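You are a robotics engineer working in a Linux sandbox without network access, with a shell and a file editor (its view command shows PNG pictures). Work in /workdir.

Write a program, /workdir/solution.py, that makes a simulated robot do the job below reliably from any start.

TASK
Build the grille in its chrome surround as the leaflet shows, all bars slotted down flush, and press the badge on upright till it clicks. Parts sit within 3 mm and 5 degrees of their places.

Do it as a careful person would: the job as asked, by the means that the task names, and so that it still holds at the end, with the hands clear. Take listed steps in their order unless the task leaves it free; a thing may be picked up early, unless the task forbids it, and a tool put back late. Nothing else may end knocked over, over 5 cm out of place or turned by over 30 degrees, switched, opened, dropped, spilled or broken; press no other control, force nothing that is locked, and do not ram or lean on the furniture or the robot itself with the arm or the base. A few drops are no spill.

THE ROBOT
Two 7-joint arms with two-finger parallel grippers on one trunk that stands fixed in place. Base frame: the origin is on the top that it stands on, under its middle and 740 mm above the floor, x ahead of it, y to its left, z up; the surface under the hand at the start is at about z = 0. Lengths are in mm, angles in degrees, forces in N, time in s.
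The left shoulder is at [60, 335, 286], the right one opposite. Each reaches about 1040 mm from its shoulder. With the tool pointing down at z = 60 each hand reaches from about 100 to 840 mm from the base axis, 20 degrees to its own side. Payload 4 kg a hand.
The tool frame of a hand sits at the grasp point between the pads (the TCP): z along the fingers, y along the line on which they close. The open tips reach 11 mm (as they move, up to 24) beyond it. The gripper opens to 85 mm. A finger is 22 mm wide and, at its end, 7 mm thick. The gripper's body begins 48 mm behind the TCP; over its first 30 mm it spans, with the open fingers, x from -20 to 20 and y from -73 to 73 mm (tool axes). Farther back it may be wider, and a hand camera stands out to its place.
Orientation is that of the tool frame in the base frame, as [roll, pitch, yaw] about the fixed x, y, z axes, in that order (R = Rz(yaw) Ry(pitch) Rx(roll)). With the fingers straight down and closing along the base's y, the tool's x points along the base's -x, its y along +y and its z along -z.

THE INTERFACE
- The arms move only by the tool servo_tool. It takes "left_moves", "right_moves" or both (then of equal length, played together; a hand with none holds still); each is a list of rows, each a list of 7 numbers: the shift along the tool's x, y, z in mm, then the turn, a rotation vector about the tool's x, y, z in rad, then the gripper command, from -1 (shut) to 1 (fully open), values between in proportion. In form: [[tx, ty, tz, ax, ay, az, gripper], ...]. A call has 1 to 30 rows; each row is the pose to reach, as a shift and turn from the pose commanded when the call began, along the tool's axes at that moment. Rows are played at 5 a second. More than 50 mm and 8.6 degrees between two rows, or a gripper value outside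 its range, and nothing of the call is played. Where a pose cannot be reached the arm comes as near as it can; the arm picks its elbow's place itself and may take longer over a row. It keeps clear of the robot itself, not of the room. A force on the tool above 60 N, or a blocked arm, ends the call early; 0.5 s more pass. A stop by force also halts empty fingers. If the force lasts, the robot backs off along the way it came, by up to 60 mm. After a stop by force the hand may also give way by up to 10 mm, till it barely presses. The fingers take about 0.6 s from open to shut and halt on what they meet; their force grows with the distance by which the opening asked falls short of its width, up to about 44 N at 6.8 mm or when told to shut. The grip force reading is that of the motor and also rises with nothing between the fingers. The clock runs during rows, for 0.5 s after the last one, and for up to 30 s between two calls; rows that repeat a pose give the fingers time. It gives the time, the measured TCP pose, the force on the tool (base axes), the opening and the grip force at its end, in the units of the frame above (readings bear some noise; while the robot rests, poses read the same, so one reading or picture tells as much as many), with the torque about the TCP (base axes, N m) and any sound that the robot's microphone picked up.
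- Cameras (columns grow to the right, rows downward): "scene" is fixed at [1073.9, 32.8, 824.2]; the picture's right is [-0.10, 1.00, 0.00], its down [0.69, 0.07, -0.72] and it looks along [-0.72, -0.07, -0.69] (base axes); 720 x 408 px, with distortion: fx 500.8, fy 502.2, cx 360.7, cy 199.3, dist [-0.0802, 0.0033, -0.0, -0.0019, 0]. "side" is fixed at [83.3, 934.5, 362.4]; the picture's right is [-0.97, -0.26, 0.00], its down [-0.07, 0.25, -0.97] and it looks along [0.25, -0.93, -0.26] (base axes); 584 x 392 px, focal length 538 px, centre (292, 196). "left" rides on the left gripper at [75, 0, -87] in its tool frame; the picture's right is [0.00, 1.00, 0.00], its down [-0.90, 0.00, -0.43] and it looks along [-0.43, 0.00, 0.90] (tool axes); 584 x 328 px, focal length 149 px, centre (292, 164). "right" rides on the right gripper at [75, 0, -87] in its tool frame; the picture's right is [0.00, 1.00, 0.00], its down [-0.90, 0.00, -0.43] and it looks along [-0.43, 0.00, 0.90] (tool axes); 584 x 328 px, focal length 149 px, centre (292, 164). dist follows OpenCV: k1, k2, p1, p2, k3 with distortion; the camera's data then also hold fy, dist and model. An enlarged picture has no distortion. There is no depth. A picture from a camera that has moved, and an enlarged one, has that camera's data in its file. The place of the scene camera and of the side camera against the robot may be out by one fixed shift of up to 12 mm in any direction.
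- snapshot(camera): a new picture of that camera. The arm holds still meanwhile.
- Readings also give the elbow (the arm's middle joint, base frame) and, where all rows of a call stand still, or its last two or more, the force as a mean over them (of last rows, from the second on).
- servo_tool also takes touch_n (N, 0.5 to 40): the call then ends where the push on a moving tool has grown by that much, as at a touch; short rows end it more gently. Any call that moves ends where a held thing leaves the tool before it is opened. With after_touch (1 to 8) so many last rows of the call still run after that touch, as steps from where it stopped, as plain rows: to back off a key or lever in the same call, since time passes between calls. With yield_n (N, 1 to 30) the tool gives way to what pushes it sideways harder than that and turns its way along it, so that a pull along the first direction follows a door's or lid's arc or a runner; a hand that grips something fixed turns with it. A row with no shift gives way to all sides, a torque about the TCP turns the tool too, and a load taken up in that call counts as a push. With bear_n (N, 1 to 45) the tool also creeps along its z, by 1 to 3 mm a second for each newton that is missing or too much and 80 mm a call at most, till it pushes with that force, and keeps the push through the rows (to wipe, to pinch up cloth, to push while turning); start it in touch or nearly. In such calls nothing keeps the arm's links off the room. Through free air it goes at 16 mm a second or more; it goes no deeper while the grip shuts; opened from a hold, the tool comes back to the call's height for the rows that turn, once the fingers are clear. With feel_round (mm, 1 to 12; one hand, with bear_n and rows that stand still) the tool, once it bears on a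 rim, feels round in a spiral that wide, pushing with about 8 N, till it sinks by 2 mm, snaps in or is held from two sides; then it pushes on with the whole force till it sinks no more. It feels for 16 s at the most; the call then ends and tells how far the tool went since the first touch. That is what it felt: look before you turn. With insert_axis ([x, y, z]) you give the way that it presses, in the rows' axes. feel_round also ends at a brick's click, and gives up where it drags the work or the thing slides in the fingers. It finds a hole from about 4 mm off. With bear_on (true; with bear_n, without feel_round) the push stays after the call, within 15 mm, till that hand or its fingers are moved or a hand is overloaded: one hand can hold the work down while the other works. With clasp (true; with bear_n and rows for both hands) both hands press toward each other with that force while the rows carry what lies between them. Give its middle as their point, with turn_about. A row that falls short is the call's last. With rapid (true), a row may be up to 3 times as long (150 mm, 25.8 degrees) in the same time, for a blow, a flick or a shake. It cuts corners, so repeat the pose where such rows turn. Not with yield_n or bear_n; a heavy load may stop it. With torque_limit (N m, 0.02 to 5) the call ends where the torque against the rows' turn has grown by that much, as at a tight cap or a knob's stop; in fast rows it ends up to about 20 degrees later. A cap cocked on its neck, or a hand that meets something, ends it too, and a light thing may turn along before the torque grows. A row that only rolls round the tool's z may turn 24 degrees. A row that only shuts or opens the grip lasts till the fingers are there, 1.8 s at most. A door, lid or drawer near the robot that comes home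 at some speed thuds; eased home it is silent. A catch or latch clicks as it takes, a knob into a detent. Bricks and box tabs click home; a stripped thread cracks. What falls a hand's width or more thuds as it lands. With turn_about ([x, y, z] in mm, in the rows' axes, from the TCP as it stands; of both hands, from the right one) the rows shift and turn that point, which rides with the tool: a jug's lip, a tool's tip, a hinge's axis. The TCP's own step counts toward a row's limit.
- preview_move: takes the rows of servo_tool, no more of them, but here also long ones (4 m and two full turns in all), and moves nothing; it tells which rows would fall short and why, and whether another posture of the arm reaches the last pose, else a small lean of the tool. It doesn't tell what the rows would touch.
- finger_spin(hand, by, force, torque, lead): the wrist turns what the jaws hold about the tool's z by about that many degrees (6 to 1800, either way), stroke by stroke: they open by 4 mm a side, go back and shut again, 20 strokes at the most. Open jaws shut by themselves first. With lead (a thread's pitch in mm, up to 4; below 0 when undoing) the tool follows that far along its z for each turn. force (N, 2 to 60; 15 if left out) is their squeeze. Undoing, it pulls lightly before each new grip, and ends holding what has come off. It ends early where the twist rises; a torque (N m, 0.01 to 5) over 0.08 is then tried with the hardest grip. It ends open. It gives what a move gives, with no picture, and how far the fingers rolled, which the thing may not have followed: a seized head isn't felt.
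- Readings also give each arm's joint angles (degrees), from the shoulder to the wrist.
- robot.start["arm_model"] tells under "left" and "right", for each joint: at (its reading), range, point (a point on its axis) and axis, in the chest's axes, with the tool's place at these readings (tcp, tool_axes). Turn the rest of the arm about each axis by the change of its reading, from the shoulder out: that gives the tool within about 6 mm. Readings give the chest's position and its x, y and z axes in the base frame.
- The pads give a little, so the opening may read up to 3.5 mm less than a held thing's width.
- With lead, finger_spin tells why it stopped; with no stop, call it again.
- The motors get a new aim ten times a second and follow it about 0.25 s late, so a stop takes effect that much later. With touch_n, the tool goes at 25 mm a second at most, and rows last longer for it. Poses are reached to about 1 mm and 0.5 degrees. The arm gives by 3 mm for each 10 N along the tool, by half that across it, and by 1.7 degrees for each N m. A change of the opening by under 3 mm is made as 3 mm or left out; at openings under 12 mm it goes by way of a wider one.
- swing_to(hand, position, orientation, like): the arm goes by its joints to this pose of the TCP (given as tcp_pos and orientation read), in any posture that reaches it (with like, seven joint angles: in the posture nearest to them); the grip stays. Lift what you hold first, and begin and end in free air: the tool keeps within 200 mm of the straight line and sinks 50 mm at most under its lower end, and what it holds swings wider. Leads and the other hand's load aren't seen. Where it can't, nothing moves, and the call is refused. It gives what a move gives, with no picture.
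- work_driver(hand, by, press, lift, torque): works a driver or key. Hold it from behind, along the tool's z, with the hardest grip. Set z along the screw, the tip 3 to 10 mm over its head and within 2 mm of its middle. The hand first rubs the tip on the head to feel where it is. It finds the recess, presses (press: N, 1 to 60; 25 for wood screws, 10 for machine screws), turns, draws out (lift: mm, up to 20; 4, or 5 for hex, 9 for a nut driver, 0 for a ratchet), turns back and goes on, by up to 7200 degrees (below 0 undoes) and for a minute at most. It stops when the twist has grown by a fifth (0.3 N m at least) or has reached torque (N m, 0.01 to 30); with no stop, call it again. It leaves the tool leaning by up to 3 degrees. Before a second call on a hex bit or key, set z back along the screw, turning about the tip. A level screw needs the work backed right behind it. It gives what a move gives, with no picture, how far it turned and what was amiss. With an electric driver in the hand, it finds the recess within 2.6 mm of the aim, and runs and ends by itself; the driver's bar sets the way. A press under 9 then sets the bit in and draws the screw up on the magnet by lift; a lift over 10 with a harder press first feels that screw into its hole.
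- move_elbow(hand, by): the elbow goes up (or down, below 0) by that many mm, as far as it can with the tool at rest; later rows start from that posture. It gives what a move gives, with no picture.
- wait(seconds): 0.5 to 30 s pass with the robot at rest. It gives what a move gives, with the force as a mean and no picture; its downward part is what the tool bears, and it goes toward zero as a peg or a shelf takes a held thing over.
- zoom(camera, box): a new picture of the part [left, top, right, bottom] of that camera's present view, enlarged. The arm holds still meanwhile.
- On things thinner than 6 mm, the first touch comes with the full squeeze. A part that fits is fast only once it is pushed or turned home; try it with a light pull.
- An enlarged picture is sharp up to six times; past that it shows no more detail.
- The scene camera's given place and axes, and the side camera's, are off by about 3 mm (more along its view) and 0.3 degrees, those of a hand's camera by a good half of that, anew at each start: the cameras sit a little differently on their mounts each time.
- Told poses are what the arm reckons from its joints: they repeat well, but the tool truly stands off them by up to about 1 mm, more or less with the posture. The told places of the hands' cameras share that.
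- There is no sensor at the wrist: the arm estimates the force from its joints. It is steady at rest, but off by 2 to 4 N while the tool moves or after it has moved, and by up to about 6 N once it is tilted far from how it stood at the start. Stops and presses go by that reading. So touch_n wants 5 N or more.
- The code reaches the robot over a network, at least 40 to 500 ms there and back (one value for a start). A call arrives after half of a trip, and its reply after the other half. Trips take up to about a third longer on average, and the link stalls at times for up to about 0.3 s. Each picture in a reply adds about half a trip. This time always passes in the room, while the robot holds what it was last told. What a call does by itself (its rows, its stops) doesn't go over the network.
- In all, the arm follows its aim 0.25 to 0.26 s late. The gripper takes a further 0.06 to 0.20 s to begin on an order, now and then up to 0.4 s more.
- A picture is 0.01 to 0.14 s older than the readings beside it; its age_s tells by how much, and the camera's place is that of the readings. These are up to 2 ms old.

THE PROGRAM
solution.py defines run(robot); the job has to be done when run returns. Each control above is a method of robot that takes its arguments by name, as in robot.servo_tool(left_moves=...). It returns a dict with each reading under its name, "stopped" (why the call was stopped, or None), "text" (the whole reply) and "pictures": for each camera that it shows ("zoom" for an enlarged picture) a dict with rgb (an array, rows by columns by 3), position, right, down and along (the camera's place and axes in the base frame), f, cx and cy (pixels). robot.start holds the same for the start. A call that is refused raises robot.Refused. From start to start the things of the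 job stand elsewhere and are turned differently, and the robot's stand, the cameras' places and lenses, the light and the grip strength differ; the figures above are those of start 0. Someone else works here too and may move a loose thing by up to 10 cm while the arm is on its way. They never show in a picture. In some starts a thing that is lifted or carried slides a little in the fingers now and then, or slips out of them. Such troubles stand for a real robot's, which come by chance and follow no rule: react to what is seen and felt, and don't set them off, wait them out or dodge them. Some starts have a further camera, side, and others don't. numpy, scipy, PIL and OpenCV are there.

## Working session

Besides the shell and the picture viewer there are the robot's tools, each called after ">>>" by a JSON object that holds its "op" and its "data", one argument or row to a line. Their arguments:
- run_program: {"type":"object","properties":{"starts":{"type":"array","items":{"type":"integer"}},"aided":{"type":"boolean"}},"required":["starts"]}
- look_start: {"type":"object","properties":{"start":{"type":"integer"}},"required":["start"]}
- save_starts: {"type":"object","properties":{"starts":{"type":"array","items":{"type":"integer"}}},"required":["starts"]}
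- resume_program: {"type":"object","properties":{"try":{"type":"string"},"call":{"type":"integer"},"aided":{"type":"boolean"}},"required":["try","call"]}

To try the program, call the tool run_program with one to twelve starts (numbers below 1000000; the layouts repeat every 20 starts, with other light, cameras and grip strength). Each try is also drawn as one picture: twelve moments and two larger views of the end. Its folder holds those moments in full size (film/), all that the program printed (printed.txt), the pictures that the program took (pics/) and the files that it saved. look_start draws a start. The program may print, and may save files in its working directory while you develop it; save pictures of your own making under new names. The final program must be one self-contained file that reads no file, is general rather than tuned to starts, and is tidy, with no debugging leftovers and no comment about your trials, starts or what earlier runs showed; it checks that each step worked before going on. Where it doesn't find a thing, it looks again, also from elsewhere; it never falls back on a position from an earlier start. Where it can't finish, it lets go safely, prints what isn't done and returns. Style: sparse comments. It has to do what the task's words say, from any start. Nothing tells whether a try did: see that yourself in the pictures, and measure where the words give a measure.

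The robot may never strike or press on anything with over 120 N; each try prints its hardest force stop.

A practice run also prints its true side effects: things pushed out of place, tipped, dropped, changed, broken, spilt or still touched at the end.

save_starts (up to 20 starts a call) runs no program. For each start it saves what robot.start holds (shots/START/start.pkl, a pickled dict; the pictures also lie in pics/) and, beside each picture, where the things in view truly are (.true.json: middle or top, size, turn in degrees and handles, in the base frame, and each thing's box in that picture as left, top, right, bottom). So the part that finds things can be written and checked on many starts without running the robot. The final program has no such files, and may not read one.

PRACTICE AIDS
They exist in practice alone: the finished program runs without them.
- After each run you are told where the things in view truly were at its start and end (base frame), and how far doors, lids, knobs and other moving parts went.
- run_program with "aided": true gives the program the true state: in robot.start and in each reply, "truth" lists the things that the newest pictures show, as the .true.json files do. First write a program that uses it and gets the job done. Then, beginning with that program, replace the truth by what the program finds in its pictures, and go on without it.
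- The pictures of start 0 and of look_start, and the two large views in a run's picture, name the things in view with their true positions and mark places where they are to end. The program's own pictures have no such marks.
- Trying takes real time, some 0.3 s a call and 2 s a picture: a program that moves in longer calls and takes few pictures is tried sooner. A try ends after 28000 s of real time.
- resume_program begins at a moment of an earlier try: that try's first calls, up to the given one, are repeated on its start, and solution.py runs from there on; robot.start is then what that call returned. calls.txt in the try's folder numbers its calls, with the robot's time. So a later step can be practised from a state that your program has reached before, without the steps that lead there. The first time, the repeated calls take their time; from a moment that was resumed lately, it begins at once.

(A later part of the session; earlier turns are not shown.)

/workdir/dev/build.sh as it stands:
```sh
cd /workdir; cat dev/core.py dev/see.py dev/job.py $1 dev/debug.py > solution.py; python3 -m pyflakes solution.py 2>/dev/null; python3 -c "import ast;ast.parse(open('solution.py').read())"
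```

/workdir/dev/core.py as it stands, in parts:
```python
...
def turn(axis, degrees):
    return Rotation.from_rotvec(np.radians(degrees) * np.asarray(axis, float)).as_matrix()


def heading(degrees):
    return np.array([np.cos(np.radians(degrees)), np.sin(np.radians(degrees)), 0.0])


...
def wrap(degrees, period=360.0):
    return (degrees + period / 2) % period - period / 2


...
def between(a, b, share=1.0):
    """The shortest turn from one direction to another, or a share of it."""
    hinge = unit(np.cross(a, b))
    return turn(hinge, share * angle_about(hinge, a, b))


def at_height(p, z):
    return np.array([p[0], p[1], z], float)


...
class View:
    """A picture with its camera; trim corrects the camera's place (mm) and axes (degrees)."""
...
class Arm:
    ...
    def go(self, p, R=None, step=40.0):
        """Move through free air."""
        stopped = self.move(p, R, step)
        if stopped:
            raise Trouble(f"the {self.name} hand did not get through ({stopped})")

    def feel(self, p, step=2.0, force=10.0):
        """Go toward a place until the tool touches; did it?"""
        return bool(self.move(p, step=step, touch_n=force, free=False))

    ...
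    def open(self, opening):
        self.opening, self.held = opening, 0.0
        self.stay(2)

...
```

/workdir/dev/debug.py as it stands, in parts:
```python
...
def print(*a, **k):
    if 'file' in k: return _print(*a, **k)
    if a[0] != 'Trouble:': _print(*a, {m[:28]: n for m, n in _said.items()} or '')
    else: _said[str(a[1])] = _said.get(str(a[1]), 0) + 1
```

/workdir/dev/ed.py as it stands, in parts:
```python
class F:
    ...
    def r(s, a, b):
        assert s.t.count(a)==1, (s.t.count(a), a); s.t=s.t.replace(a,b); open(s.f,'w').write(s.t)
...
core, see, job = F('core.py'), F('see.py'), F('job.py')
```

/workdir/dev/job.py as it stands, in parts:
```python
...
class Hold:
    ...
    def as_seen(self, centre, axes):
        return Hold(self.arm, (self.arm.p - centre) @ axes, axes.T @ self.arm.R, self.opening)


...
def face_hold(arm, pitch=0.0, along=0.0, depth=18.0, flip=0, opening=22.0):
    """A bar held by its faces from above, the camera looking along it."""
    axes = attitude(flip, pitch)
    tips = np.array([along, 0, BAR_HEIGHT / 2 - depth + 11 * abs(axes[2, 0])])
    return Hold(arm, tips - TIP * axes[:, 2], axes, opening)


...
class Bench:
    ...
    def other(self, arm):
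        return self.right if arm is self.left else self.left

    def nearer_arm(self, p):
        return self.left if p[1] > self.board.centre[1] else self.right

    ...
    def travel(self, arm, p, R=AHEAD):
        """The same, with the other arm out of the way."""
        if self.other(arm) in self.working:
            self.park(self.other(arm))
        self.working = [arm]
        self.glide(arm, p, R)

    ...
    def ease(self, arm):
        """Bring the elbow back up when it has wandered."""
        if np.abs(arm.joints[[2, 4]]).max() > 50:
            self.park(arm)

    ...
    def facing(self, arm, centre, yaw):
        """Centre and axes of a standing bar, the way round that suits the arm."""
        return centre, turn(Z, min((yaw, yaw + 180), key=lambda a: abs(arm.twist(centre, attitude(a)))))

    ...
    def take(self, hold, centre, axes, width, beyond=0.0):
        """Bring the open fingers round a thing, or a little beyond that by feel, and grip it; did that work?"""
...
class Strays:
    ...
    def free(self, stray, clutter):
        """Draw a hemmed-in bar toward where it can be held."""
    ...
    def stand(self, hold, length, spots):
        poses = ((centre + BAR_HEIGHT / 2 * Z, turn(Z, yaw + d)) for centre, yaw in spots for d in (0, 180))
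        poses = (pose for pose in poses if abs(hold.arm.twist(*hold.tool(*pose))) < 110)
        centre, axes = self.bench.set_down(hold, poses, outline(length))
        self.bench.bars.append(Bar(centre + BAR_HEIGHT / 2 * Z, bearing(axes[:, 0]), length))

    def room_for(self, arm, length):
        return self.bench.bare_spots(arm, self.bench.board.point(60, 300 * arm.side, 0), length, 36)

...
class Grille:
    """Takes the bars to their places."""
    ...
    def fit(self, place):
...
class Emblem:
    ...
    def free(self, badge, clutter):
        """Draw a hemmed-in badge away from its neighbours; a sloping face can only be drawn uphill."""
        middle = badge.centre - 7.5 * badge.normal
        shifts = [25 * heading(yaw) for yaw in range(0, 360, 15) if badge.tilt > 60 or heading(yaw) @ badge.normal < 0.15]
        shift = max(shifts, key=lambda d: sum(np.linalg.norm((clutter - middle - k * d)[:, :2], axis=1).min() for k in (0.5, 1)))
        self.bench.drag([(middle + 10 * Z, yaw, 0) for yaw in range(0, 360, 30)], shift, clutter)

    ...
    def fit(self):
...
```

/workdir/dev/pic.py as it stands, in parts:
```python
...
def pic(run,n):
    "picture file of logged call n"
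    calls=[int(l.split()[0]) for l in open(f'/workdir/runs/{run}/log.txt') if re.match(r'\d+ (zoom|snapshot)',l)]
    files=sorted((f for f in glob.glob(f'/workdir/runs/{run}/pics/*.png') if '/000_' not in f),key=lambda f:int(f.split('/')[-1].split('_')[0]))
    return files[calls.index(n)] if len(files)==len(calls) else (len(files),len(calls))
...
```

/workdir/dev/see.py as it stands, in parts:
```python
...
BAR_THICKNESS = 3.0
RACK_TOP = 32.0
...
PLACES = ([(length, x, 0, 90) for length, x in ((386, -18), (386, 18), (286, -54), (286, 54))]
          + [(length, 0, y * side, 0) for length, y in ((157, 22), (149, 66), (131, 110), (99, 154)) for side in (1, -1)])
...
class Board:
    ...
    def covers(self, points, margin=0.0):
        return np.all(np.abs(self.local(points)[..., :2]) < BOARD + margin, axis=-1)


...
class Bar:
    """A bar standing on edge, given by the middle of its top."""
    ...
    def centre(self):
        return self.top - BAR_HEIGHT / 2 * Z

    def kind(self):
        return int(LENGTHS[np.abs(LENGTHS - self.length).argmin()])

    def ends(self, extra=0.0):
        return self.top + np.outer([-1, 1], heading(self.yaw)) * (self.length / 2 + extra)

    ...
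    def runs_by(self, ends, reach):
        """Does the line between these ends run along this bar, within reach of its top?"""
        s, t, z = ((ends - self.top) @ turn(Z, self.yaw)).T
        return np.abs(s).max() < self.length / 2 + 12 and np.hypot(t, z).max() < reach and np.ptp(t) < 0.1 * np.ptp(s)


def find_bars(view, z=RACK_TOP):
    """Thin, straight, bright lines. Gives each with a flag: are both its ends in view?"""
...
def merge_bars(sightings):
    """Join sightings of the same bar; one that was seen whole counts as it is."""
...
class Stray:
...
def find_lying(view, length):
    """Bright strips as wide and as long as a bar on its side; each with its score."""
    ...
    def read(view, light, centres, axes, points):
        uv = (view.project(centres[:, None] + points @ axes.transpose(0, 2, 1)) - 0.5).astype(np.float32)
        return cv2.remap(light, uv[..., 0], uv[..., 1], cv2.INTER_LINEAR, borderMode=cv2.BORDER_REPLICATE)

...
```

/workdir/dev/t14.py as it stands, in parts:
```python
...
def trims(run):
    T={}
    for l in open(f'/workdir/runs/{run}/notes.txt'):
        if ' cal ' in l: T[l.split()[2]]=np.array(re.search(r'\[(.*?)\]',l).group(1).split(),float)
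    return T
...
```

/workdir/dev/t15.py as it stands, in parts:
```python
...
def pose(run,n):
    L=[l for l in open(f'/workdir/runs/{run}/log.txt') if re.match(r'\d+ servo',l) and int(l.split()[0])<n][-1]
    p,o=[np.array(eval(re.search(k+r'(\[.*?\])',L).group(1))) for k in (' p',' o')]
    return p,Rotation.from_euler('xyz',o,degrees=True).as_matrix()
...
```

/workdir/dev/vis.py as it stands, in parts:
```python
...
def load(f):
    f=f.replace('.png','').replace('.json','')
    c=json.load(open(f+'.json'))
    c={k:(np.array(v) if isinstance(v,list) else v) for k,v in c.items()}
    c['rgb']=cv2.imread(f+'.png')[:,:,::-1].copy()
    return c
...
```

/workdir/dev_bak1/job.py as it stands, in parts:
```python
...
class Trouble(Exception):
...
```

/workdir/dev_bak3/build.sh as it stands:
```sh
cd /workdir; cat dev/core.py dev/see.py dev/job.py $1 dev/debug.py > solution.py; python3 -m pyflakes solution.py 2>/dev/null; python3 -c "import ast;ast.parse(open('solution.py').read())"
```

```bash
cd /workdir; sed -n 471,910p dev/job.py; cat dev/debug.py dev/e10.py
```

```text
    def free(self, stray, clutter):
        """Draw a hemmed-in bar toward where it can be held."""
        along, across = (heading(bearing(stray.axes[:, 0]) + d) for d in (0, 90))
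        upper = stray.axes[:, 2] * BAR_HEIGHT / 2 if stray.standing else BAR_THICKNESS / 2 * Z
        lying = stray if not stray.standing else Stray(stray.centre - 0.87 * upper, stray.axes @ turn(X, 90), stray.length)
        shifts = [a * along + b * across for a in (0, -25, 25, -50, 50) for b in (0, -7, 7, -14, 14, -28, 28)][1:]
        options = []
        for shift in shifts:
            s, t, z = ((clutter - lying.centre - shift) @ np.column_stack([along, across, Z])).T
            rise = z - s * stray.axes[2, 0]
            overlap = np.count_nonzero((np.abs(s) < stray.length / 2) & (np.abs(t) < 10) & (rise > 3))
            merit = self.best_hold(Stray(lying.centre + shift, lying.axes, stray.length), clutter, (0, -12, 12))[0]
            options.append((merit - overlap - np.linalg.norm(shift) / 15, shift))
        shift = max(options, key=lambda option: option[0])[1]
        contacts = [(stray.centre + upper + s * stray.axes[:, 0] + t * across * (not stray.standing), bearing(along) + yaw, abs(s) / 10 + abs(t) / 4)
                    for s, t, yaw in product(np.linspace(-0.4, 0.4, 9) * stray.length, (0, -4, 4, -8, 8), range(0, 360, 90))]
        self.bench.drag(contacts, shift, clutter)

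    def slanted(self, hold):
        """Axes of a bar that is held across its width, with its top edge leaning toward the other hand."""
        return min((turn(X, 45 * hold.arm.side) @ turn(Z, flip) for flip in (0, 180)), key=lambda axes: (axes @ hold.axes)[2, 2])

    def hand_over(self, hold, length):
        """Both hands lean toward each other, so that the second one gets the bar by its faces."""
        taken, slanted = self.partner(hold, length), self.slanted(hold)
        second = Hold(taken.arm, taken.place, attitude(180 * (slanted[0, 0] > 0)), taken.opening)
        meetings = (([x, 0, z] - hold.place[0] / 2 * slanted[:, 0], turn(Z, yaw) @ slanted, second)
                    for z, yaw, x in product((130, 190), (0, -15, 15), (380, 420, 340, 460, 300)))
        return self.bench.hand_over(hold, meetings, outline(length), BAR_THICKNESS)

    def stand(self, hold, length, spots):
        poses = ((centre + BAR_HEIGHT / 2 * Z, turn(Z, yaw + d)) for centre, yaw in spots for d in (0, 180))
        poses = (pose for pose in poses if abs(hold.arm.twist(*hold.tool(*pose))) < 110)
        centre, axes = self.bench.set_down(hold, poses, outline(length))
        self.bench.bars.append(Bar(centre + BAR_HEIGHT / 2 * Z, bearing(axes[:, 0]), length))

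    def room_for(self, arm, length):
        return self.bench.bare_spots(arm, self.bench.board.point(60, 300 * arm.side, 0), length, 36)

    def recover(self, length, near):
        bench = self.bench
        for _ in range(8):
            stray, view = self.find(length, near)
            near, top = stray.centre, stray.centre + BAR_HEIGHT / 2 * stray.axes[:, 2]
            height = min((BAR_HEIGHT, RACK_TOP, COMB_TOP + BAR_HEIGHT), key=lambda z: abs(z + GLINT - top[2]))
            bar = Bar(at_height(top, height), bearing(stray.axes[:, 0]), length)
            bench.bars = [other for other in bench.bars if not (stray.standing and bar.is_at(other))]
            clutter = bench.clutter(view, near)
            level = stray.standing and abs(stray.axes[2, 0]) * length < 4 and abs(height + GLINT - top[2]) < 3
            roomy = finger_room(*face_hold(None).tool(bar.centre(), turn(Z, bar.yaw)), 22, clutter) > 2
            if level and (roomy or any(bar.is_at(home) for home in bench.homes)):
                bench.bars.append(bar)
                return
            _, hold, room = self.best_hold(stray, clutter)
            note("odd hold", hold and (hold.arm.name, hold.place, hold.axes[0].round(2)), room)
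            try:
                if room < 0.5:
                    self.free(stray, clutter)
                    continue
                arm = hold.arm
                spots = self.room_for(arm if stray.standing else bench.other(arm), length)
                bench.ease(arm)
                if not bench.take(hold, stray.centre, stray.axes, *((BAR_THICKNESS, 0.0) if stray.standing else (BAR_HEIGHT, 9.0))):
                    continue
                depth = (arm.p - hold.tool(stray.centre, stray.axes)[0]) @ arm.R[:, 2]
                hold.place = hold.place + max(0, depth - GLINT) * hold.axes[:, 2]
                arm.go(arm.aim + (100 - stray.centre[2]) * Z, step=10)
                self.stand(hold if stray.standing else self.hand_over(hold, length), length, spots)
                return
            except Trouble as trouble:
                near = bench.last_place()
                bench.let_go(trouble)
        raise Trouble(f"a fallen {length} mm bar could not be stood up")


class Grille:
    """Takes the bars to their places."""

    def __init__(self, bench):
        self.bench, self.strays, self.misses = bench, Strays(bench), []

    def seat(self, arm, place):
        _, x, y, yaw = place
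        board = self.bench.boards[arm]
        return self.bench.facing(arm, board.point(x, y, FLOOR + BAR_HEIGHT / 2), board.yaw + yaw)

    def choose(self, place):
        """A loose bar for this place and a hold that reaches both."""
        bench = self.bench
        bars = [bar for bar in bench.bars if abs(bar.length - place[0]) < 7 or bar.kind() == place[0]]
        bars.sort(key=lambda bar: (sum(np.linalg.norm(bar.top - top) < 10 for top in self.misses), bar.kind() != place[0],
                                   bar.top[2] == RACK_TOP, bar.top[0] * np.sign(place[2] + 0.5)))
        for bar in bars:
            arms = sorted(bench.arms, key=lambda arm: arm is not bench.nearer_arm(bar.top))
            for hold in [face_hold(arm, -pitch) for arm in arms for pitch in range(0, 22, 3)]:
                poses = bench.facing(hold.arm, bar.centre(), bar.yaw), self.seat(hold.arm, place)
                if all(hold.arm.reaches(*hold.tool(centre + dz * Z, axes)) for centre, axes in poses for dz in (0, 80)):
                    return bar, hold
        return None, None

    def inspect(self, arm, bar):
        """Measure a loose bar from straight above."""
        axes, long = self.bench.facing(arm, bar.top, bar.yaw)[1], bar.length > 200
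        p = at_height(bar.top - axes[:, 0] * (15 if long else -45), 250 if long else 200)
        while not (arm.reaches(p, axes @ DOWN) and self.bench.clearance(p, axes @ DOWN) > 20) and p[2] < HIGH:
            p = p + [8, 0, 8]
        self.bench.travel(arm, p, axes @ DOWN)
        ends, along = bar.ends(20), heading(bar.yaw)
        views = [arm.look([end, end - d * 100 * along]) for end, d in zip(ends, (-1, 1))] if long else [arm.look(ends)]
        return measure_bar(views, bar)

    def pick(self, hold, bar):
        arm = hold.arm
        centre, axes = self.bench.facing(arm, bar.centre(), bar.yaw)
        p, R = hold.tool(centre, axes)
        self.bench.travel(arm, p + 45 * Z, R)
        stretch = np.array([0.0, min(bar.length / 2 - 5, 110)])
        view = arm.look(bar.top + np.outer(stretch + [-10, 15], axes[:, 0]))
        miss = np.abs(off_line(view, bar.top, axes[:, 0], *stretch)).max()
        note("hover", round(miss, 2))
        if miss > 1.5:
            return False
        arm.go(p + 24 * Z, R, step=10)
        if arm.feel(p, step=5) or not arm.grasp(BAR_THICKNESS):
            self.bench.back_off(arm, hold.opening)
            return False
        self.bench.homes.append(bar)
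        arm.go(p + (CARRY - centre[2]) * Z, R, step=10)
        return True

    def fetch(self, place):
        """Lift a bar of the place's length; None if no such bar stands ready."""
        bench = self.bench
        for attempt in range(4):
            guess, hold = self.choose(place)
            if guess is None:
                if attempt:
                    break
                for arm in sorted(bench.arms, key=lambda arm: arm not in bench.working):
                    bench.survey(arm)
                continue
            bench.bars.remove(guess)
            bench.ease(hold.arm)
            hold.arm.open(hold.opening)
            bar = self.inspect(hold.arm, guess)
            note("bar", place, hold.arm.name, hold.place.round(), bar and (bar.top, round(bar.yaw, 2), round(bar.length, 2)))
            sound = bar is not None and abs(bar.length - 1.3 - bar.kind()) < 2.3
            if sound and bar.kind() != place[0]:
                bench.bars.append(bar)
            elif sound and self.pick(hold, bar):
                return hold
            else:
                self.misses.append(guess.top)
                if guess.top[2] != RACK_TOP:
                    break
                bench.survey(bench.nearer_arm(guess.top))
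        return None

    def work_down(self, arm, p, across):
        """Press a bar that has stuck short of the tool's place p, rocking it from side to side."""
        for side in (2, -2, 0):
            if arm.p[2] > p[2] + 3:
                arm.move(at_height(p + side * across, arm.p[2] - 1.5), step=1, free=False)
                arm.feel(at_height(arm.aim, p[2] - 5), force=12 if side else 16)
                note("rock", side, arm.p - p, arm.force)

    def release(self, arm):
        arm.open(15)
        arm.go(at_height(arm.aim, 115), step=15)

    def insert(self, hold, place):
        """Slot the held bar down; if it will not go, stand it on the bench to be taken anew."""
        arm = hold.arm
        centre, axes = self.seat(arm, place)
        p, R = hold.tool(centre, axes)
        self.bench.carry(hold, at_height(centre, CARRY), axes, outline(place[0]))
        for along, across in ((0, 0), (1.5, 0), (-1.5, 0), (0, 1.5), (0, -1.5)):
            aim = p + axes @ [along, across, 0]
            arm.go(aim + 31 * Z, R, step=5)
            if not arm.move(aim + 26 * Z, R, step=2, touch_n=12):
                arm.feel(aim - 5 * Z, force=12)
            if arm.p[2] < p[2] + 20:
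                self.work_down(arm, aim, axes[:, 1])
            note("    ", (arm.p - p) @ axes)
            if arm.p[2] < p[2] + 9:
                self.release(arm)
                return True
            arm.go(at_height(arm.aim, p[2] + 31), R, step=5)
        arm.go(at_height(arm.aim, 150), R, step=15)
        self.strays.stand(hold, place[0], self.strays.room_for(arm, place[0]))
        return False

    def looks_flush(self, arm, bar):
        """Two slanting views tell how high the bar's top runs, and how far aside."""
        along, across, offsets, slants = heading(bar.yaw), heading(bar.yaw + 90), [], []
        for offset in ([-125, 0, 150], [40, 0, 150]) if bar.length > 200 else ([-50, -100, 110], [-50, 100, 110]):
            view = self.bench.close_view(arm, bar.top + offset, bar.ends(10))
            offsets.append(off_line(view, bar.top + GLINT * Z, along, 12 - bar.length / 2, bar.length / 2 - 12))
            slants.append([1, (bar.top - view.position) @ across / (view.position - bar.top)[2]])
        note("looks", np.isfinite(offsets).all() and np.linalg.solve(slants, offsets).ravel())
        return np.isfinite(offsets).all() and np.abs(np.linalg.solve(slants, offsets)).max() < 2

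    def excess(self, arm, bar):
        """Press the bar down with the shut fingertips; how much too high does it end?"""
        R = self.bench.facing(arm, bar.top, bar.yaw)[1] @ DOWN
        arm.open(0.0)
        for s in (0, -0.33, 0.33):
            p = bar.top + s * bar.length * heading(bar.yaw) + TIP * Z
            self.bench.travel(arm, p + 35 * Z, R)
            arm.feel(p - 8 * Z, force=12)
            height = arm.p[2] - p[2]
            note("feels", height)
            self.bench.back_off(arm)
            if abs(height) > 2.2:
                return height
        return 0.0

    def settle(self, place, near):
        """Is the bar that was let go near here down in its place? If it stands proud it is gripped and worked down."""
        bench = self.bench
        arm = bench.working[0] if bench.working else bench.right
        centre, axes = self.seat(arm, place)
        bar, hold = Bar(centre + BAR_HEIGHT / 2 * Z, bearing(axes[:, 0]), place[0]), face_hold(arm, depth=14.0)
        for _ in range(3 if np.linalg.norm((near - centre)[:2]) < 30 else 0):
            height = 0.0 if self.looks_flush(arm, bar) else self.excess(arm, bar)
            if height == 0:
                bench.seated.append(bar)
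                return True
            if not (0 < height < 16 and bench.take(hold, centre + height * Z, axes, BAR_THICKNESS)):
                break
            self.work_down(arm, hold.tool(centre, axes)[0] - Z, axes[:, 1])
            self.release(arm)
        return False

    def fit(self, place):
        bench, loose = self.bench, None
        for _ in range(24):
            bench.snags = []
            try:
                if loose is None:
                    hold = self.fetch(place)
                    if hold is None or self.insert(hold, place):
                        loose = bench.last_place()
                elif self.settle(place, loose):
                    return
                else:
                    self.strays.recover(place[0], loose)
                    loose = None
            except Trouble as trouble:
                loose = bench.last_place() if loose is None else loose
                bench.let_go(trouble)
        raise Trouble(f"a {place[0]} mm bar would not go in")


class Emblem:
    """Finds the badge, levels it if it lies tipped, and presses it on."""
    STUD = np.array([[0, 0, -Badge.HEIGHT]])

    def __init__(self, bench):
        self.bench = bench

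    def measure(self, arm, spot):
        views = [self.bench.close_view(arm, spot + offset, spot + 45 * CORNERS)
                 for offset in ([-110, -80, 115], [-110, 80, 115], [-75, 0, 115])][::-1]
        spots = [find_red(view, spot[2])[:1] for view in views]
        views, spots = [view for view, found in zip(views, spots) if found], sum(spots, [])
        if len(views) < 2:
            return None
        guess = triangulate(views, spots)
        badge = fit_badge(views, guess) or fit_body(views, guess)
        note("badge", badge and (badge.centre, round(badge.tilt, 1), round(badge.peaks, 1), round(bearing(badge.normal))), true_badge(arm.robot))
        return badge and (arm, badge.at_rest(views[0]), views[0])

    def find(self, near):
        bench = self.bench
        stations = [bench.board.point(x, y, 0) for x in (110, -60) for y in (-1, -280, 280)]
        for station in stations if near is None else [near - 55 * X] + stations:
            view = bench.overview(bench.nearer_arm(station), max(station[0], 280), station[1])
            for spot in find_red(view):
                found = not bench.hidden(view, spot) and self.measure(bench.nearer_arm(spot), spot)
                if found:
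                    return found
        raise Trouble("the badge was not found")

    def socket(self, arm):
        """Face centre and axes of the badge when it is on."""
        board = self.bench.boards[arm]
        return board.point(*SOCKET) + Badge.THICKNESS * Z, turn(Z, board.yaw)

    def rest(self, hold):
        """Height and axes in which the held badge can be set down: on its stud, or tipped if it is held too aslant."""
        skew = np.degrees(np.arccos(np.clip(-hold.axes[2, 2], -1, 1)))
        tilt, z = Badge.RESTS[int(skew > 35)]
        return z * Z, between(hold.axes[:, 2], -Z, tilt / max(skew, 1))

    def best_hold(self, badge, clutter):
        """The best hold across the rim, and whether the badge can go straight on with it."""
        bench, options = self.bench, []
        disc = badge.turned_over() if badge.face_down else badge
        slope = turn(Z, bearing(disc.normal)) @ turn(Y, disc.tilt)
        clutter = clutter[np.linalg.norm(clutter - disc.centre, axis=1) < 100]
        for spin, skew, depth in product(range(0, 360, 10), range(-90, 91, 10), (12.5, 10.0, 7.5)):
            R = slope @ attitude(spin, skew)
            p = disc.centre - 7.5 * disc.normal + R[:, 2] * (depth - 7.5 - tip(2 * Badge.RADIUS))
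            lean, lowest = np.degrees(np.arccos(np.clip(-R[2, 2], -1, 1))), p[2] - np.abs(R[2]) @ [11, 28, tip(45)]
            room = finger_room(p, R, 45, clutter) if lean < 52 and lowest > 1 else 0
            for arm in bench.arms:
                hold = Hold(arm, (p - badge.centre) @ badge.axes, badge.axes.T @ R, 45.0)
                if room > 0 and bench.roomy(arm, p, R) and (badge.face_down or is_aloft(*hold.tool(*self.rest(hold)))):
                    final = hold.tool(*self.socket(arm))
                    direct = bool(not badge.face_down and skew == 0 and depth > 9 and bench.roomy(arm, *final))
                    strain = max(abs(arm.twist(*pose)) for pose in ((p, R), final)[:1 + direct])
                    cost = (skew ** 2 + lean ** 2) / 300 + 20 * abs(R[2, 1]) + strain / 50 + 2 * (arm is not bench.nearer_arm(p))
                    options.append((3 * min(room, 5) + 6 * direct + depth - cost, hold, direct))
        return max(options, key=lambda option: option[0])[1:] if options else (None, False)

    def free(self, badge, clutter):
        """Draw a hemmed-in badge away from its neighbours; a sloping face can only be drawn uphill."""
        middle = badge.centre - 7.5 * badge.normal
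        shifts = [25 * heading(yaw) for yaw in range(0, 360, 15) if badge.tilt > 60 or heading(yaw) @ badge.normal < 0.15]
        shift = max(shifts, key=lambda d: sum(np.linalg.norm((clutter - middle - k * d)[:, :2], axis=1).min() for k in (0.5, 1)))
        self.bench.drag([(middle + 10 * Z, yaw, 0) for yaw in range(0, 360, 30)], shift, clutter)

    def in_hand(self, hold):
        """The hold as the hand's camera sees it."""
        centre, axes = hold.thing()
        badge = fit_badge([hold.arm.look(centre + 25 * CORNERS)], centre, [axes[:, 2]])
        note("held", badge and ((badge.centre - centre) @ hold.arm.R, np.degrees(Rotation.from_matrix(badge.axes @ axes.T).as_rotvec()) @ hold.arm.R))
        return hold.as_seen(badge.centre, badge.axes) if badge else hold

    def turn_over(self, hold):
        """The hands point at each other, and the second one takes the badge from its face's side, fingers crosswise."""
        bench, giver = self.bench, hold.arm
        across = unit(np.cross(Z, hold.axes[:, 1]))
        meetings = []
        for x, roll in product(bench.board.centre[0] + np.array([130, 90, 50]), (45, -45)):
            axes = turn(X, -90 * giver.side) @ attitude(180 - roll * giver.side) @ hold.axes.T
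            grip = max((attitude(bearing(across) + side) for side in (-90, 90)), key=lambda grip: (axes @ grip)[0, 0])
            meetings.append((np.array([x, 0, 150]), axes, Hold(bench.other(giver), (tip(2 * Badge.RADIUS) - 11.5) * Z, grip, 45.0)))
        return bench.hand_over(hold, meetings, self.STUD, 2 * Badge.RADIUS)

    def level(self, hold, spots):
        hold = self.in_hand(hold)
        lift, axes = self.rest(hold)
        poses = ((centre + lift, turn(Z, yaw - yaw_of(axes @ hold.axes)) @ axes) for centre, _ in spots for yaw in (180, 135, -135, 90, -90))
        return self.bench.set_down(hold, (pose for pose in poses if abs(hold.arm.twist(*hold.tool(*pose))) < 120), self.STUD)[0]

    def insert(self, hold):
        """Set the stud into the socket."""
        arm = hold.arm
        centre, axes = self.socket(arm)
        self.bench.carry(hold, centre + 30 * Z, axes, self.STUD)
        for _ in range(3):
            p, R = self.in_hand(hold).tool(centre, axes)
            arm.go(p + 16 * Z, R, step=5)
            if arm.feel(p + 3 * Z, step=1, force=7) and arm.p[2] > p[2] + 5:
                arm.bear(10, feel_round=4)
            note("stud", arm.p - p)
            if arm.p[2] < p[2] + 5:
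                arm.feel(at_height(arm.aim, p[2] - 8), step=1.2, force=14)
                note("press", arm.p - p, arm.heard)
                arm.move(at_height(arm.aim, arm.p[2]), step=5, free=False)
                return self.bench.back_off(arm, 50)
            arm.go(p + 30 * Z, R, step=5)
        raise Trouble("the badge's stud did not find the socket")

    def thumb(self, arm):
        """Press on the face with the shut fingertips."""
        p = self.socket(arm)[0] + TIP * Z
        arm.open(0.0)
        self.bench.travel(arm, p + 30 * Z)
        arm.feel(p - 8 * Z, step=1.5)
        arm.bear(45)
        if "snap" not in arm.heard:
            arm.move(arm.aim - 5 * Z, step=1, free=False)
        note("thumb", arm.p - p, arm.force, arm.heard)
        arm.move(p + 50 * Z, step=5)

    def bring(self, badge, view):
        """Take the badge a step nearer to sitting in the socket; gives where it should be then."""
        bench, clutter = self.bench, self.bench.clutter(view, badge.centre)
        hold, direct = self.best_hold(badge, clutter)
        note("hold", hold and (hold.arm.name, hold.place, (badge.axes @ hold.axes)[2], round(yaw_of(badge.axes @ hold.axes)), direct))
        if hold is None:
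            self.free(badge, clutter)
            return badge.centre
        arm = hold.arm
        if badge.face_down:
            spots = bench.bare_spots(bench.other(arm), bench.board.point(150, -150 * arm.side, 0), 0, 50)
        else:
            spots = [] if direct else bench.bare_spots(arm, badge.centre, 0, 50)
        bench.ease(arm)
        if not bench.take(hold, badge.centre, badge.axes, 2 * Badge.RADIUS):
            return badge.centre
        arm.go(arm.aim + (95 - badge.centre[2]) * Z, step=10)
        if direct:
            self.insert(hold)
            return self.socket(arm)[0]
        return self.level(self.turn_over(hold) if badge.face_down else hold, spots)

    def fit(self):
        bench, near = self.bench, None
        bench.snags = []
        for arm in bench.arms:
            arm.heard = ""
        for _ in range(24):
            try:
                arm, badge, view = self.find(near)
                near, (centre, axes) = badge.centre, self.socket(arm)
                in_socket = np.linalg.norm(near - centre) < 4
                askew = max(badge.tilt, abs(wrap(badge.peaks - bearing(axes[:, 0]))))
                if in_socket and any("snap" in arm.heard for arm in bench.arms):
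                    if askew < 5:
                        return
                    break
                if in_socket and askew < 3:
                    self.thumb(arm)
                else:
                    near = self.bring(badge, view)
            except Trouble as trouble:
                near = bench.last_place()
                bench.let_go(trouble)
        raise Trouble("the badge would not go on upright")


def run(robot):
    bench = Bench(robot)
    try:
        bench.prepare()
        grille = Grille(bench)
        for place in PLACES:
            grille.fit(place)
        Emblem(bench).fit()
        print("Done: all bars are down and the badge has clicked on.")
    except (Trouble, robot.Refused) as trouble:
        bench.let_go(trouble)
        print(f"Not done: {len(bench.seated)} of {len(PLACES)} bars are in, and the badge is not rightly on.")
    for arm in bench.working:
        arm.move(at_height(arm.aim, max(arm.aim[2], HIGH)))


import pickle as _pk
class _Log:
    def __init__(s, robot):
        s._r = robot; s.start = robot.start; s.Refused = robot.Refused; s.n = 0; s.truth = robot.start.get('truth')
        s.f = open('log.txt', 'w')
    def __getattr__(s, name):
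        fn = getattr(s._r, name)
        def call(**kw):
            r = fn(**kw); s.n += 1
            if name in ('zoom', 'snapshot'):
                s.truth = r.get('truth')
                s.f.write('%d %s %s\n' % (s.n, name, kw['camera']))
                if s.truth: s.f.write('    T ' + '; '.join('%s %s L%d y%d t%d' % (t['name'].replace('grille ', '')[:5], t['centre'], t['size'][0], t['yaw'], t['tilt']) for t in (s.truth['things'] if isinstance(s.truth, dict) else s.truth) if t['centre'][2] > 34 or t['tilt'] and 'leaf' not in t['name']) + '\n')
            elif 'clock' in r:
                h = kw.get('hand') or ('left' if 'left_moves' in kw else 'right')
                o = {k: v for k, v in kw.items() if not k.endswith('moves')}
                extra = [l for l in r['text'].split('\n') if not l.startswith(('left', 'right', 'chest', 'clock'))]
                s.f.write('%d %s %.1f %s p%s o%s F%s w%s g%s j%s %s %s %s\n' % (s.n, name[:5], r['clock'], h[0], r[h+'_tcp_pos'], r[h+'_orientation'], r[h+'_contact_force'], r[h+'_grip_width'], r[h+'_finger_force'], [round(j) for j in r[h+'_joint angles']], o or '', r['stopped'] or '', extra or ''))
            s.f.flush()
            return r
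        return call
_run = run
_L = [None]
def note(*a):
    with open('notes.txt', 'a') as f: print('#%d' % _L[0].n, *a, file=f)
def _things(robot):
    T = robot.truth or []
    return T['things'] if isinstance(T, dict) else T
def true_badge(robot):
    return [(t['centre'], t['yaw'] + 90, t['tilt']) for t in _things(robot) if 'badge' in t['name'] and t['size'][0] < 40]
def true_bars(robot, L):
    return [(t['centre'], t['yaw'], t['tilt']) for t in _things(robot) if 'bar' in t['name'] and t['size'][0] == L]
def run(robot):
    np.set_printoptions(precision=2, suppress=True, linewidth=160)
    _L[0] = _Log(robot)
    _run(_L[0])
_said = {}
_print = print
def print(*a, **k):
    if 'file' in k: return _print(*a, **k)
    if a[0] != 'Trouble:': _print(*a, {m[:28]: n for m, n in _said.items()} or '')
    else: _said[str(a[1])] = _said.get(str(a[1]), 0) + 1

Q, MOST = 0.08, 5
class Dropper:
    def __init__(s, robot):
        s.r = robot; s.w = {'left': 85, 'right': 85}; s.k = 0
        s.rng = np.random.default_rng(int(robot.start['pictures']['left']['rgb'].astype(int).sum()))
    def __getattr__(s, name): return getattr(s.r, name)
    def servo_tool(s, **kw):
        h = 'left' if 'left_moves' in kw else 'right'
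        rows = np.array(kw[h + '_moves']); w = s.w[h]
        if s.k < MOST and w > 1.5 and rows[0, 6] == -1 and np.linalg.norm(rows[-1, :3]) > 20 and len(rows) > 4 and 'bear_n' not in kw and s.rng.random() < Q * (3 if len(rows) > 12 and 'touch_n' not in kw else 0.6):
            s.k += 1
            n = int(s.rng.integers(1, len(rows) - 2)); rows = rows[:n + 3]; rows[n:, 6] = 2 * (w + 14) / 85 - 1
            s.r.servo_tool(**{**kw, h + '_moves': rows.tolist()})
            reply = s.r.servo_tool(**{h + '_moves': [[0, 0, 0, 0, 0, 0, -1]]})
            note('DROPPED', reply[h + '_tcp_pos'], reply[h + '_grip_width'])
            reply['stopped'] = 'a thing left the tool' if reply[h + '_grip_width'] < 1.5 else 'injected'
        else:
            reply = s.r.servo_tool(**kw)
        s.w[h] = reply[h + '_grip_width']
        return reply
_plain = run
def run(robot): _plain(Dropper(robot))
```

```bash
cd /workdir/dev; cat ed.py; cat t14.py; python3 - <<'E'
from ed import *
see.r('''            free &= (np.abs((points - middle) @ [-along[1], along[0]]) > 9) | (np.abs((points - bar.top[:2]) @ along) > bar.length / 2 + 6)
''','''            s, t = np.abs((points - bar.top[:2]) @ turn(Z, bar.yaw)[:2, :2]).T
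            free &= (t > 9) | (s > bar.length / 2 + 6) | (np.abs(wrap(direction - bar.yaw, 180)) > 45)
''')
see.r('''    def is_at(self, other):
''','''    def as_seen(self, view, z):
        """The bar that would look the same with its top at height z."""
        scale = (view.position[2] - z) / (view.position - self.top)[2]
        return Bar(view.position + scale * (self.top - view.position), self.yaw, scale * self.length)

    def is_at(self, other):
''')
E
python3 - <<'E'
from t14 import *
import numpy as np
np.set_printoptions(precision=1,suppress=True)
v=pic('027_start47',462)
for b,w in find_bars(v): print(b.top,round(b.yaw),round(b.length),w)
E
```

```text
class F:
    def __init__(s, f): s.f='/workdir/dev/'+f; s.t=open(s.f).read()
    def r(s, a, b):
        assert s.t.count(a)==1, (s.t.count(a), a); s.t=s.t.replace(a,b); open(s.f,'w').write(s.t)
    def between(s, a, b, new):
        assert s.t.count(a)==1, (s.t.count(a), a); i=s.t.index(a); j=s.t.index(b,i+1); s.t=s.t[:i]+new+s.t[j:]; open(s.f,'w').write(s.t)
core, see, job = F('core.py'), F('see.py'), F('job.py')
from lib import *
from pic import pic
import re
def trims(run):
    T={}
    for l in open(f'/workdir/runs/{run}/notes.txt'):
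        if ' cal ' in l: T[l.split()[2]]=np.array(re.search(r'\[(.*?)\]',l).group(1).split(),float)
    return T
if __name__=='__main__':
  ims=[]
  for run,arm,ns in (('012_start0','left',(63,65,67)),('012_start0','left',(89,91,93)),('012_start1','left',(64,66,68)),('012_start3','right',(64,66,68))):
    vs=[View(load(pic(run,n)),trims(run)[arm]) for n in ns]
    g=triangulate(vs,[find_red(v)[0] for v in vs]); b=fit_badge(vs,g)
    print(g,b.centre,b.tilt,b.peaks)
    sp=np.arange(-19,19,0.1)
    for v in vs:
        im=v.sample(grid(b.centre,b.axes[:,0],sp,b.axes[:,1],sp)).astype(np.uint8)[...,::-1].copy()
        f=(badge_face(sp)>0.45).astype(np.uint8); cv2.drawContours(im,cv2.findContours(f,cv2.RETR_LIST,cv2.CHAIN_APPROX_NONE)[0],-1,(255,0,0),1)
        ims.append(im)
  cv2.imwrite('/tmp/a.png',mont(ims[:3]+ims[6:9],3))Traceback (most recent call last):
  File "<stdin>", line 5, in <module>
  File "<string>", line 409, in find_bars
AttributeError: 'str' object has no attribute 'position'. Did you mean: 'partition'?
```

```bash
cd /workdir/dev; cat lib.py | head -20; python3 - <<'E'
from t14 import *
import numpy as np
np.set_printoptions(precision=1,suppress=True)
v=View(load(pic('027_start47',462)))
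print(v.position)
for b,w in find_bars(v): print(b.top,round(b.yaw),round(b.length),w)
E
grep -n "cal \|DROPPED" ../runs/027_start47/notes.txt
```

```text
import sys,json,glob,time
sys.path.insert(0,'/workdir/dev')
from vis import load
from mont import mont
exec(open('/workdir/dev/core.py').read()+open('/workdir/dev/see.py').read())
np.set_printoptions(precision=2,suppress=True,linewidth=160)
def pics(d): return sorted(f for f in glob.glob(d+'/pics/*.png') if '/000_' not in f)
def truth(s):
    import pickle
    th={}
    for f in glob.glob(f'/workdir/shots/{s%20}/pics/*.true.json'):
        for t in json.load(open(f))['things']: th[(t['name'],tuple(t['centre']))]=t
    return list(th.values())
[ 389.6 -162.2  411. ]
[ 317.4 -101.7   32. ] -90 393 True
[ 354.1 -100.2   32. ] -90 396 True
[ 280.8 -106.2   32. ] -90 322 True
[ 390.4 -101.7   32. ] -90 327 True
[ 335.1 -123.1   32. ] 0 161 True
[ 333.1 -149.7   32. ] 2 157 True
[335.6 -78.4  32. ] 0 160 True
[332.6 -33.9  32. ] 0 156 True
[303.5 176.2  32. ] 17 131 True
[285.1 238.4  32. ] 17 99 True
[418.9 -99.7  32. ] 90 173 True
[253.4 -75.6  32. ] 87 173 True
[406.   17.9  32. ] -83 55 True
[ 262.9 -204.4   32. ] -80 79 True
[297.8  82.5  32. ] 57 50 True
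2:#28 cal right 10 [ 1.56  3.04 -4.24 -0.07 -0.26 -0.03] [ 334.92 -100.72    0.  ] -0.02 0.56
4:#51 cal left 10 [ 2.3   0.53 -2.25  0.05 -0.01 -0.14] [ 334.02 -100.16    0.  ] -0.08 0.68
12:#96 DROPPED [357.7, -274.8, 86.0] 0.0
32:#208 DROPPED [377.9, -206.6, 86.3] 0.0
46:#288 DROPPED [315.4, 50.7, 85.9] 0.0
72:#445 DROPPED [334.1, -162.4, 85.4] 0.0
```

```bash
cd /workdir/dev; python3 - <<'E'
from ed import *
job.between('''        guesses = [(score, bar, False) for score''','''        return [guess[1:] for guess''','''        seated = [bar.as_seen(view, RACK_TOP) for bar in bench.seated]
        guesses = [(score - 0.3 * any(other.runs_by(bar.ends(), 45) for other in bench.seated), bar, False)
                   for score, bar in find_lying(view, length) if score > 0.6]
        for bar, whole in find_bars(view):
            if whole and abs(bar.length / length - 1) < 0.13 and not any(other.runs_by(bar.ends(-20), 4) for other in seated):
                known = any(bar.is_at(other) for other in bench.bars)
                guesses.append((0.3 if known else 0.9 - abs(bar.length / length - 1), bar, True))
        guesses.sort(key=lambda guess: np.linalg.norm((guess[1].top - near)[:2]) / 1000 - guess[0])
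''')
job.r('''def outline(length):''','''def run_up(p, R):
    """From where along its own axis the hand feels its way to a pose."""
    return p - max(50, (92 - p[2]) / max(-R[2, 2], 0.5)) * R[:, 2]


def outline(length):''')
job.r("poses = [p, p - 50 * R[:, 2]]","poses = [p, run_up(p, R)]")
job.r('''        self.travel(arm, p - 45 * R[:, 2], R)
        arm.go(p - 30 * R[:, 2], R, step=10)
        if not arm.feel(p - 4 * R[:, 2], step=4):
''','''        self.travel(arm, run_up(p, R), R)
        if not arm.feel(p - 4 * R[:, 2], step=4):
''')
job.r('''        self.travel(arm, p + 45 * Z, R)
        arm.go(p + 25 * Z, R, step=10)
        if arm.feel(p + 5 * Z, step=4) or''','''        self.travel(arm, at_height(p, max(p[2] + 45, 92)), R)
        if arm.feel(p + 5 * Z, step=4) or''')
job.r("product((130, 190), (0, -15, 15), (380, 420, 340, 460, 300)))","product((130, 190, 250), (0, -15, 15, -30, 30), sorted(range(260, 490, 20), key=lambda x: abs(x - 385))))")
E
cat > t40.py <<'E'
from t14 import *
import os,re
old={}
exec(open('/workdir/dev_bak3/core.py').read()+open('/workdir/dev_bak3/see.py').read(),old)
n=bad=0
for run in sorted(os.listdir('/workdir/runs')):
    if run[:3] not in('024','025','026','027'): continue
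    L=open(f'/workdir/runs/{run}/log.txt').read().split('\n')
    zs=[int(l.split()[0]) for l in L if ' zoom ' in l[:12]]
    T=trims(run)
    for l in [l for l in open(f'/workdir/runs/{run}/notes.txt') if ' survey ' in l][:2]:
        k=int(l.split()[0][1:]); i=zs.index(k); arm=l.split()[2]
        vs=[View(load(pic(run,z)),T[arm]) for z in zs[i-1:i+1]]
        a=merge_bars(sum([find_bars(v) for v in vs],[])); b=merge_bars(sum([old['find_bars'](v) for v in vs],[]))
        f=lambda bs: sorted((x.kind(),round(x.top[0]/3),round(x.top[1]/3)) for x in bs)
        n+=1
        if f(a)!=f(b): bad+=1; print(run,arm,set(f(a))-set(f(b)),set(f(b))-set(f(a)))
print(n,bad)
E
python3 t40.py
```

```text
60 0
```

```bash
cd /workdir/dev; grep -n "seated" job.py; python3 - <<'E'
from ed import *
job.r("self.boards, self.bars, self.homes, self.seated, self.snags, self.working = {}, [], [], [], [], []",
      "self.boards, self.seated = {}, {}\n        self.bars, self.homes, self.snags, self.working = [], [], [], []")
job.r("for bar in self.bars + self.seated for d","for bar in [*self.bars, *self.seated.values()] for d")
job.r("seated = [bar.as_seen(view, RACK_TOP) for bar in bench.seated]\n","seated = bench.seated.values()\n")
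job.r("45) for other in bench.seated), bar, False)","45) for other in seated), bar, False)")
job.r('''            if whole and abs(bar.length / length - 1) < 0.13 and not any(other.runs_by(bar.ends(-20), 4) for other in seated):
''','''            loose = not any(other.as_seen(view, RACK_TOP).runs_by(bar.ends(-20), 4) for other in seated)
            if whole and loose and abs(bar.length / length - 1) < 0.13:
''')
job.r("for bar in bench.seated):\n            quality","for bar in bench.seated.values()):\n            quality")
job.r("bench.seated.append(bar)","bench.seated[place] = bar")
job.r('''    def recover(self, length, near):
        bench = self.bench
        for _ in range(8):
''','''    def make_way(self, stray):
        """Take the seated long bar beside a fallen one out again and stand it on the bench."""
        bench, arm = self.bench, self.bench.nearer_arm(stray.centre)
        place, bar = min(bench.seated.items(), key=lambda item: abs((stray.centre - item[1].top) @ heading(item[1].yaw + 90)))
        hold, spots = face_hold(arm, depth=14.0), self.room_for(arm, bar.length)
        bench.ease(arm)
        if bench.take(hold, *bench.facing(arm, bar.centre(), bar.yaw), BAR_THICKNESS):
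            del bench.seated[place]
            arm.go(arm.aim + 30 * Z, step=3)
            arm.go(arm.aim + 40 * Z, step=10)
            self.stand(hold, bar.length, spots)

    def recover(self, length, near):
        bench = self.bench
        for attempt in range(10):
''')
job.r('''                if room < 0.5:
                    self.free(stray, clutter)
''','''                if room < 3 and attempt % 3 == 2 and bench.board.covers(stray.centre) and 0 < len(bench.seated) <= 4:
                    self.make_way(stray)
                    continue
                if room < 0.5:
                    self.free(stray, clutter)
''')
job.r('''        grille = Grille(bench)
        for place in PLACES:
            grille.fit(place)
        Emblem''','''        Grille(bench).build()
        Emblem''')
job.r('''        raise Trouble(f"a {place[0]} mm bar would not go in")
''','''        raise Trouble(f"a {place[0]} mm bar would not go in")

    def build(self):
        for _ in range(2 * len(PLACES)):
            missing = [place for place in PLACES if place not in self.bench.seated]
            if not missing:
                return
            self.fit(missing[0])
        raise Trouble("bars had to come out again too often")
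''')
E
sh build.sh dev/e10.py; grep -n "DROPPED\|TROUBLE" ../runs/027_start51/notes.txt | head -12; grep -n "DROPPED" ../runs/027_start41/notes.txt
```

```text
83:        self.boards, self.bars, self.homes, self.seated, self.snags, self.working = {}, [], [], [], [], []
274:                 for bar in self.bars + self.seated for d in (-1.5, 1.5)]
412:        seated = [bar.as_seen(view, RACK_TOP) for bar in bench.seated]
413:        guesses = [(score - 0.3 * any(other.runs_by(bar.ends(), 45) for other in bench.seated), bar, False)
416:            if whole and abs(bar.length / length - 1) < 0.13 and not any(other.runs_by(bar.ends(-20), 4) for other in seated):
431:        if any(bar.runs_by(ends, 4) for bar in bench.seated):
702:                bench.seated.append(bar)
912:        print(f"Not done: {len(bench.seated)} of {len(PLACES)} bars are in, and the badge is not rightly on.")
12:#98 DROPPED [353.1, 1.1, 45.2] 2.9
17:#120 DROPPED [282.0, 0.9, 86.3] 0.0
18:#120 TROUBLE a part slipped out of the fingers
45:#348 TROUBLE a fallen 286 mm bar could not be stood up
72:#574 TROUBLE a fallen 286 mm bar could not be stood up
99:#784 TROUBLE a fallen 286 mm bar could not be stood up
126:#1003 TROUBLE a fallen 286 mm bar could not be stood up
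153:#1227 TROUBLE a fallen 286 mm bar could not be stood up
180:#1445 TROUBLE a fallen 286 mm bar could not be stood up
207:#1643 TROUBLE a fallen 286 mm bar could not be stood up
234:#1848 TROUBLE a fallen 286 mm bar could not be stood up
261:#2044 TROUBLE a fallen 286 mm bar could not be stood up
8:#72 DROPPED [265.7, -50.4, 86.1] 0.0
34:#199 DROPPED [392.8, -512.9, 100.8] 0.0
43:#245 DROPPED [284.6, 213.6, 144.5] 0.0
51:#276 DROPPED [160.5, 198.2, 68.9] 0.0
59:#309 DROPPED [160.2, 197.6, 69.0] 0.0
```

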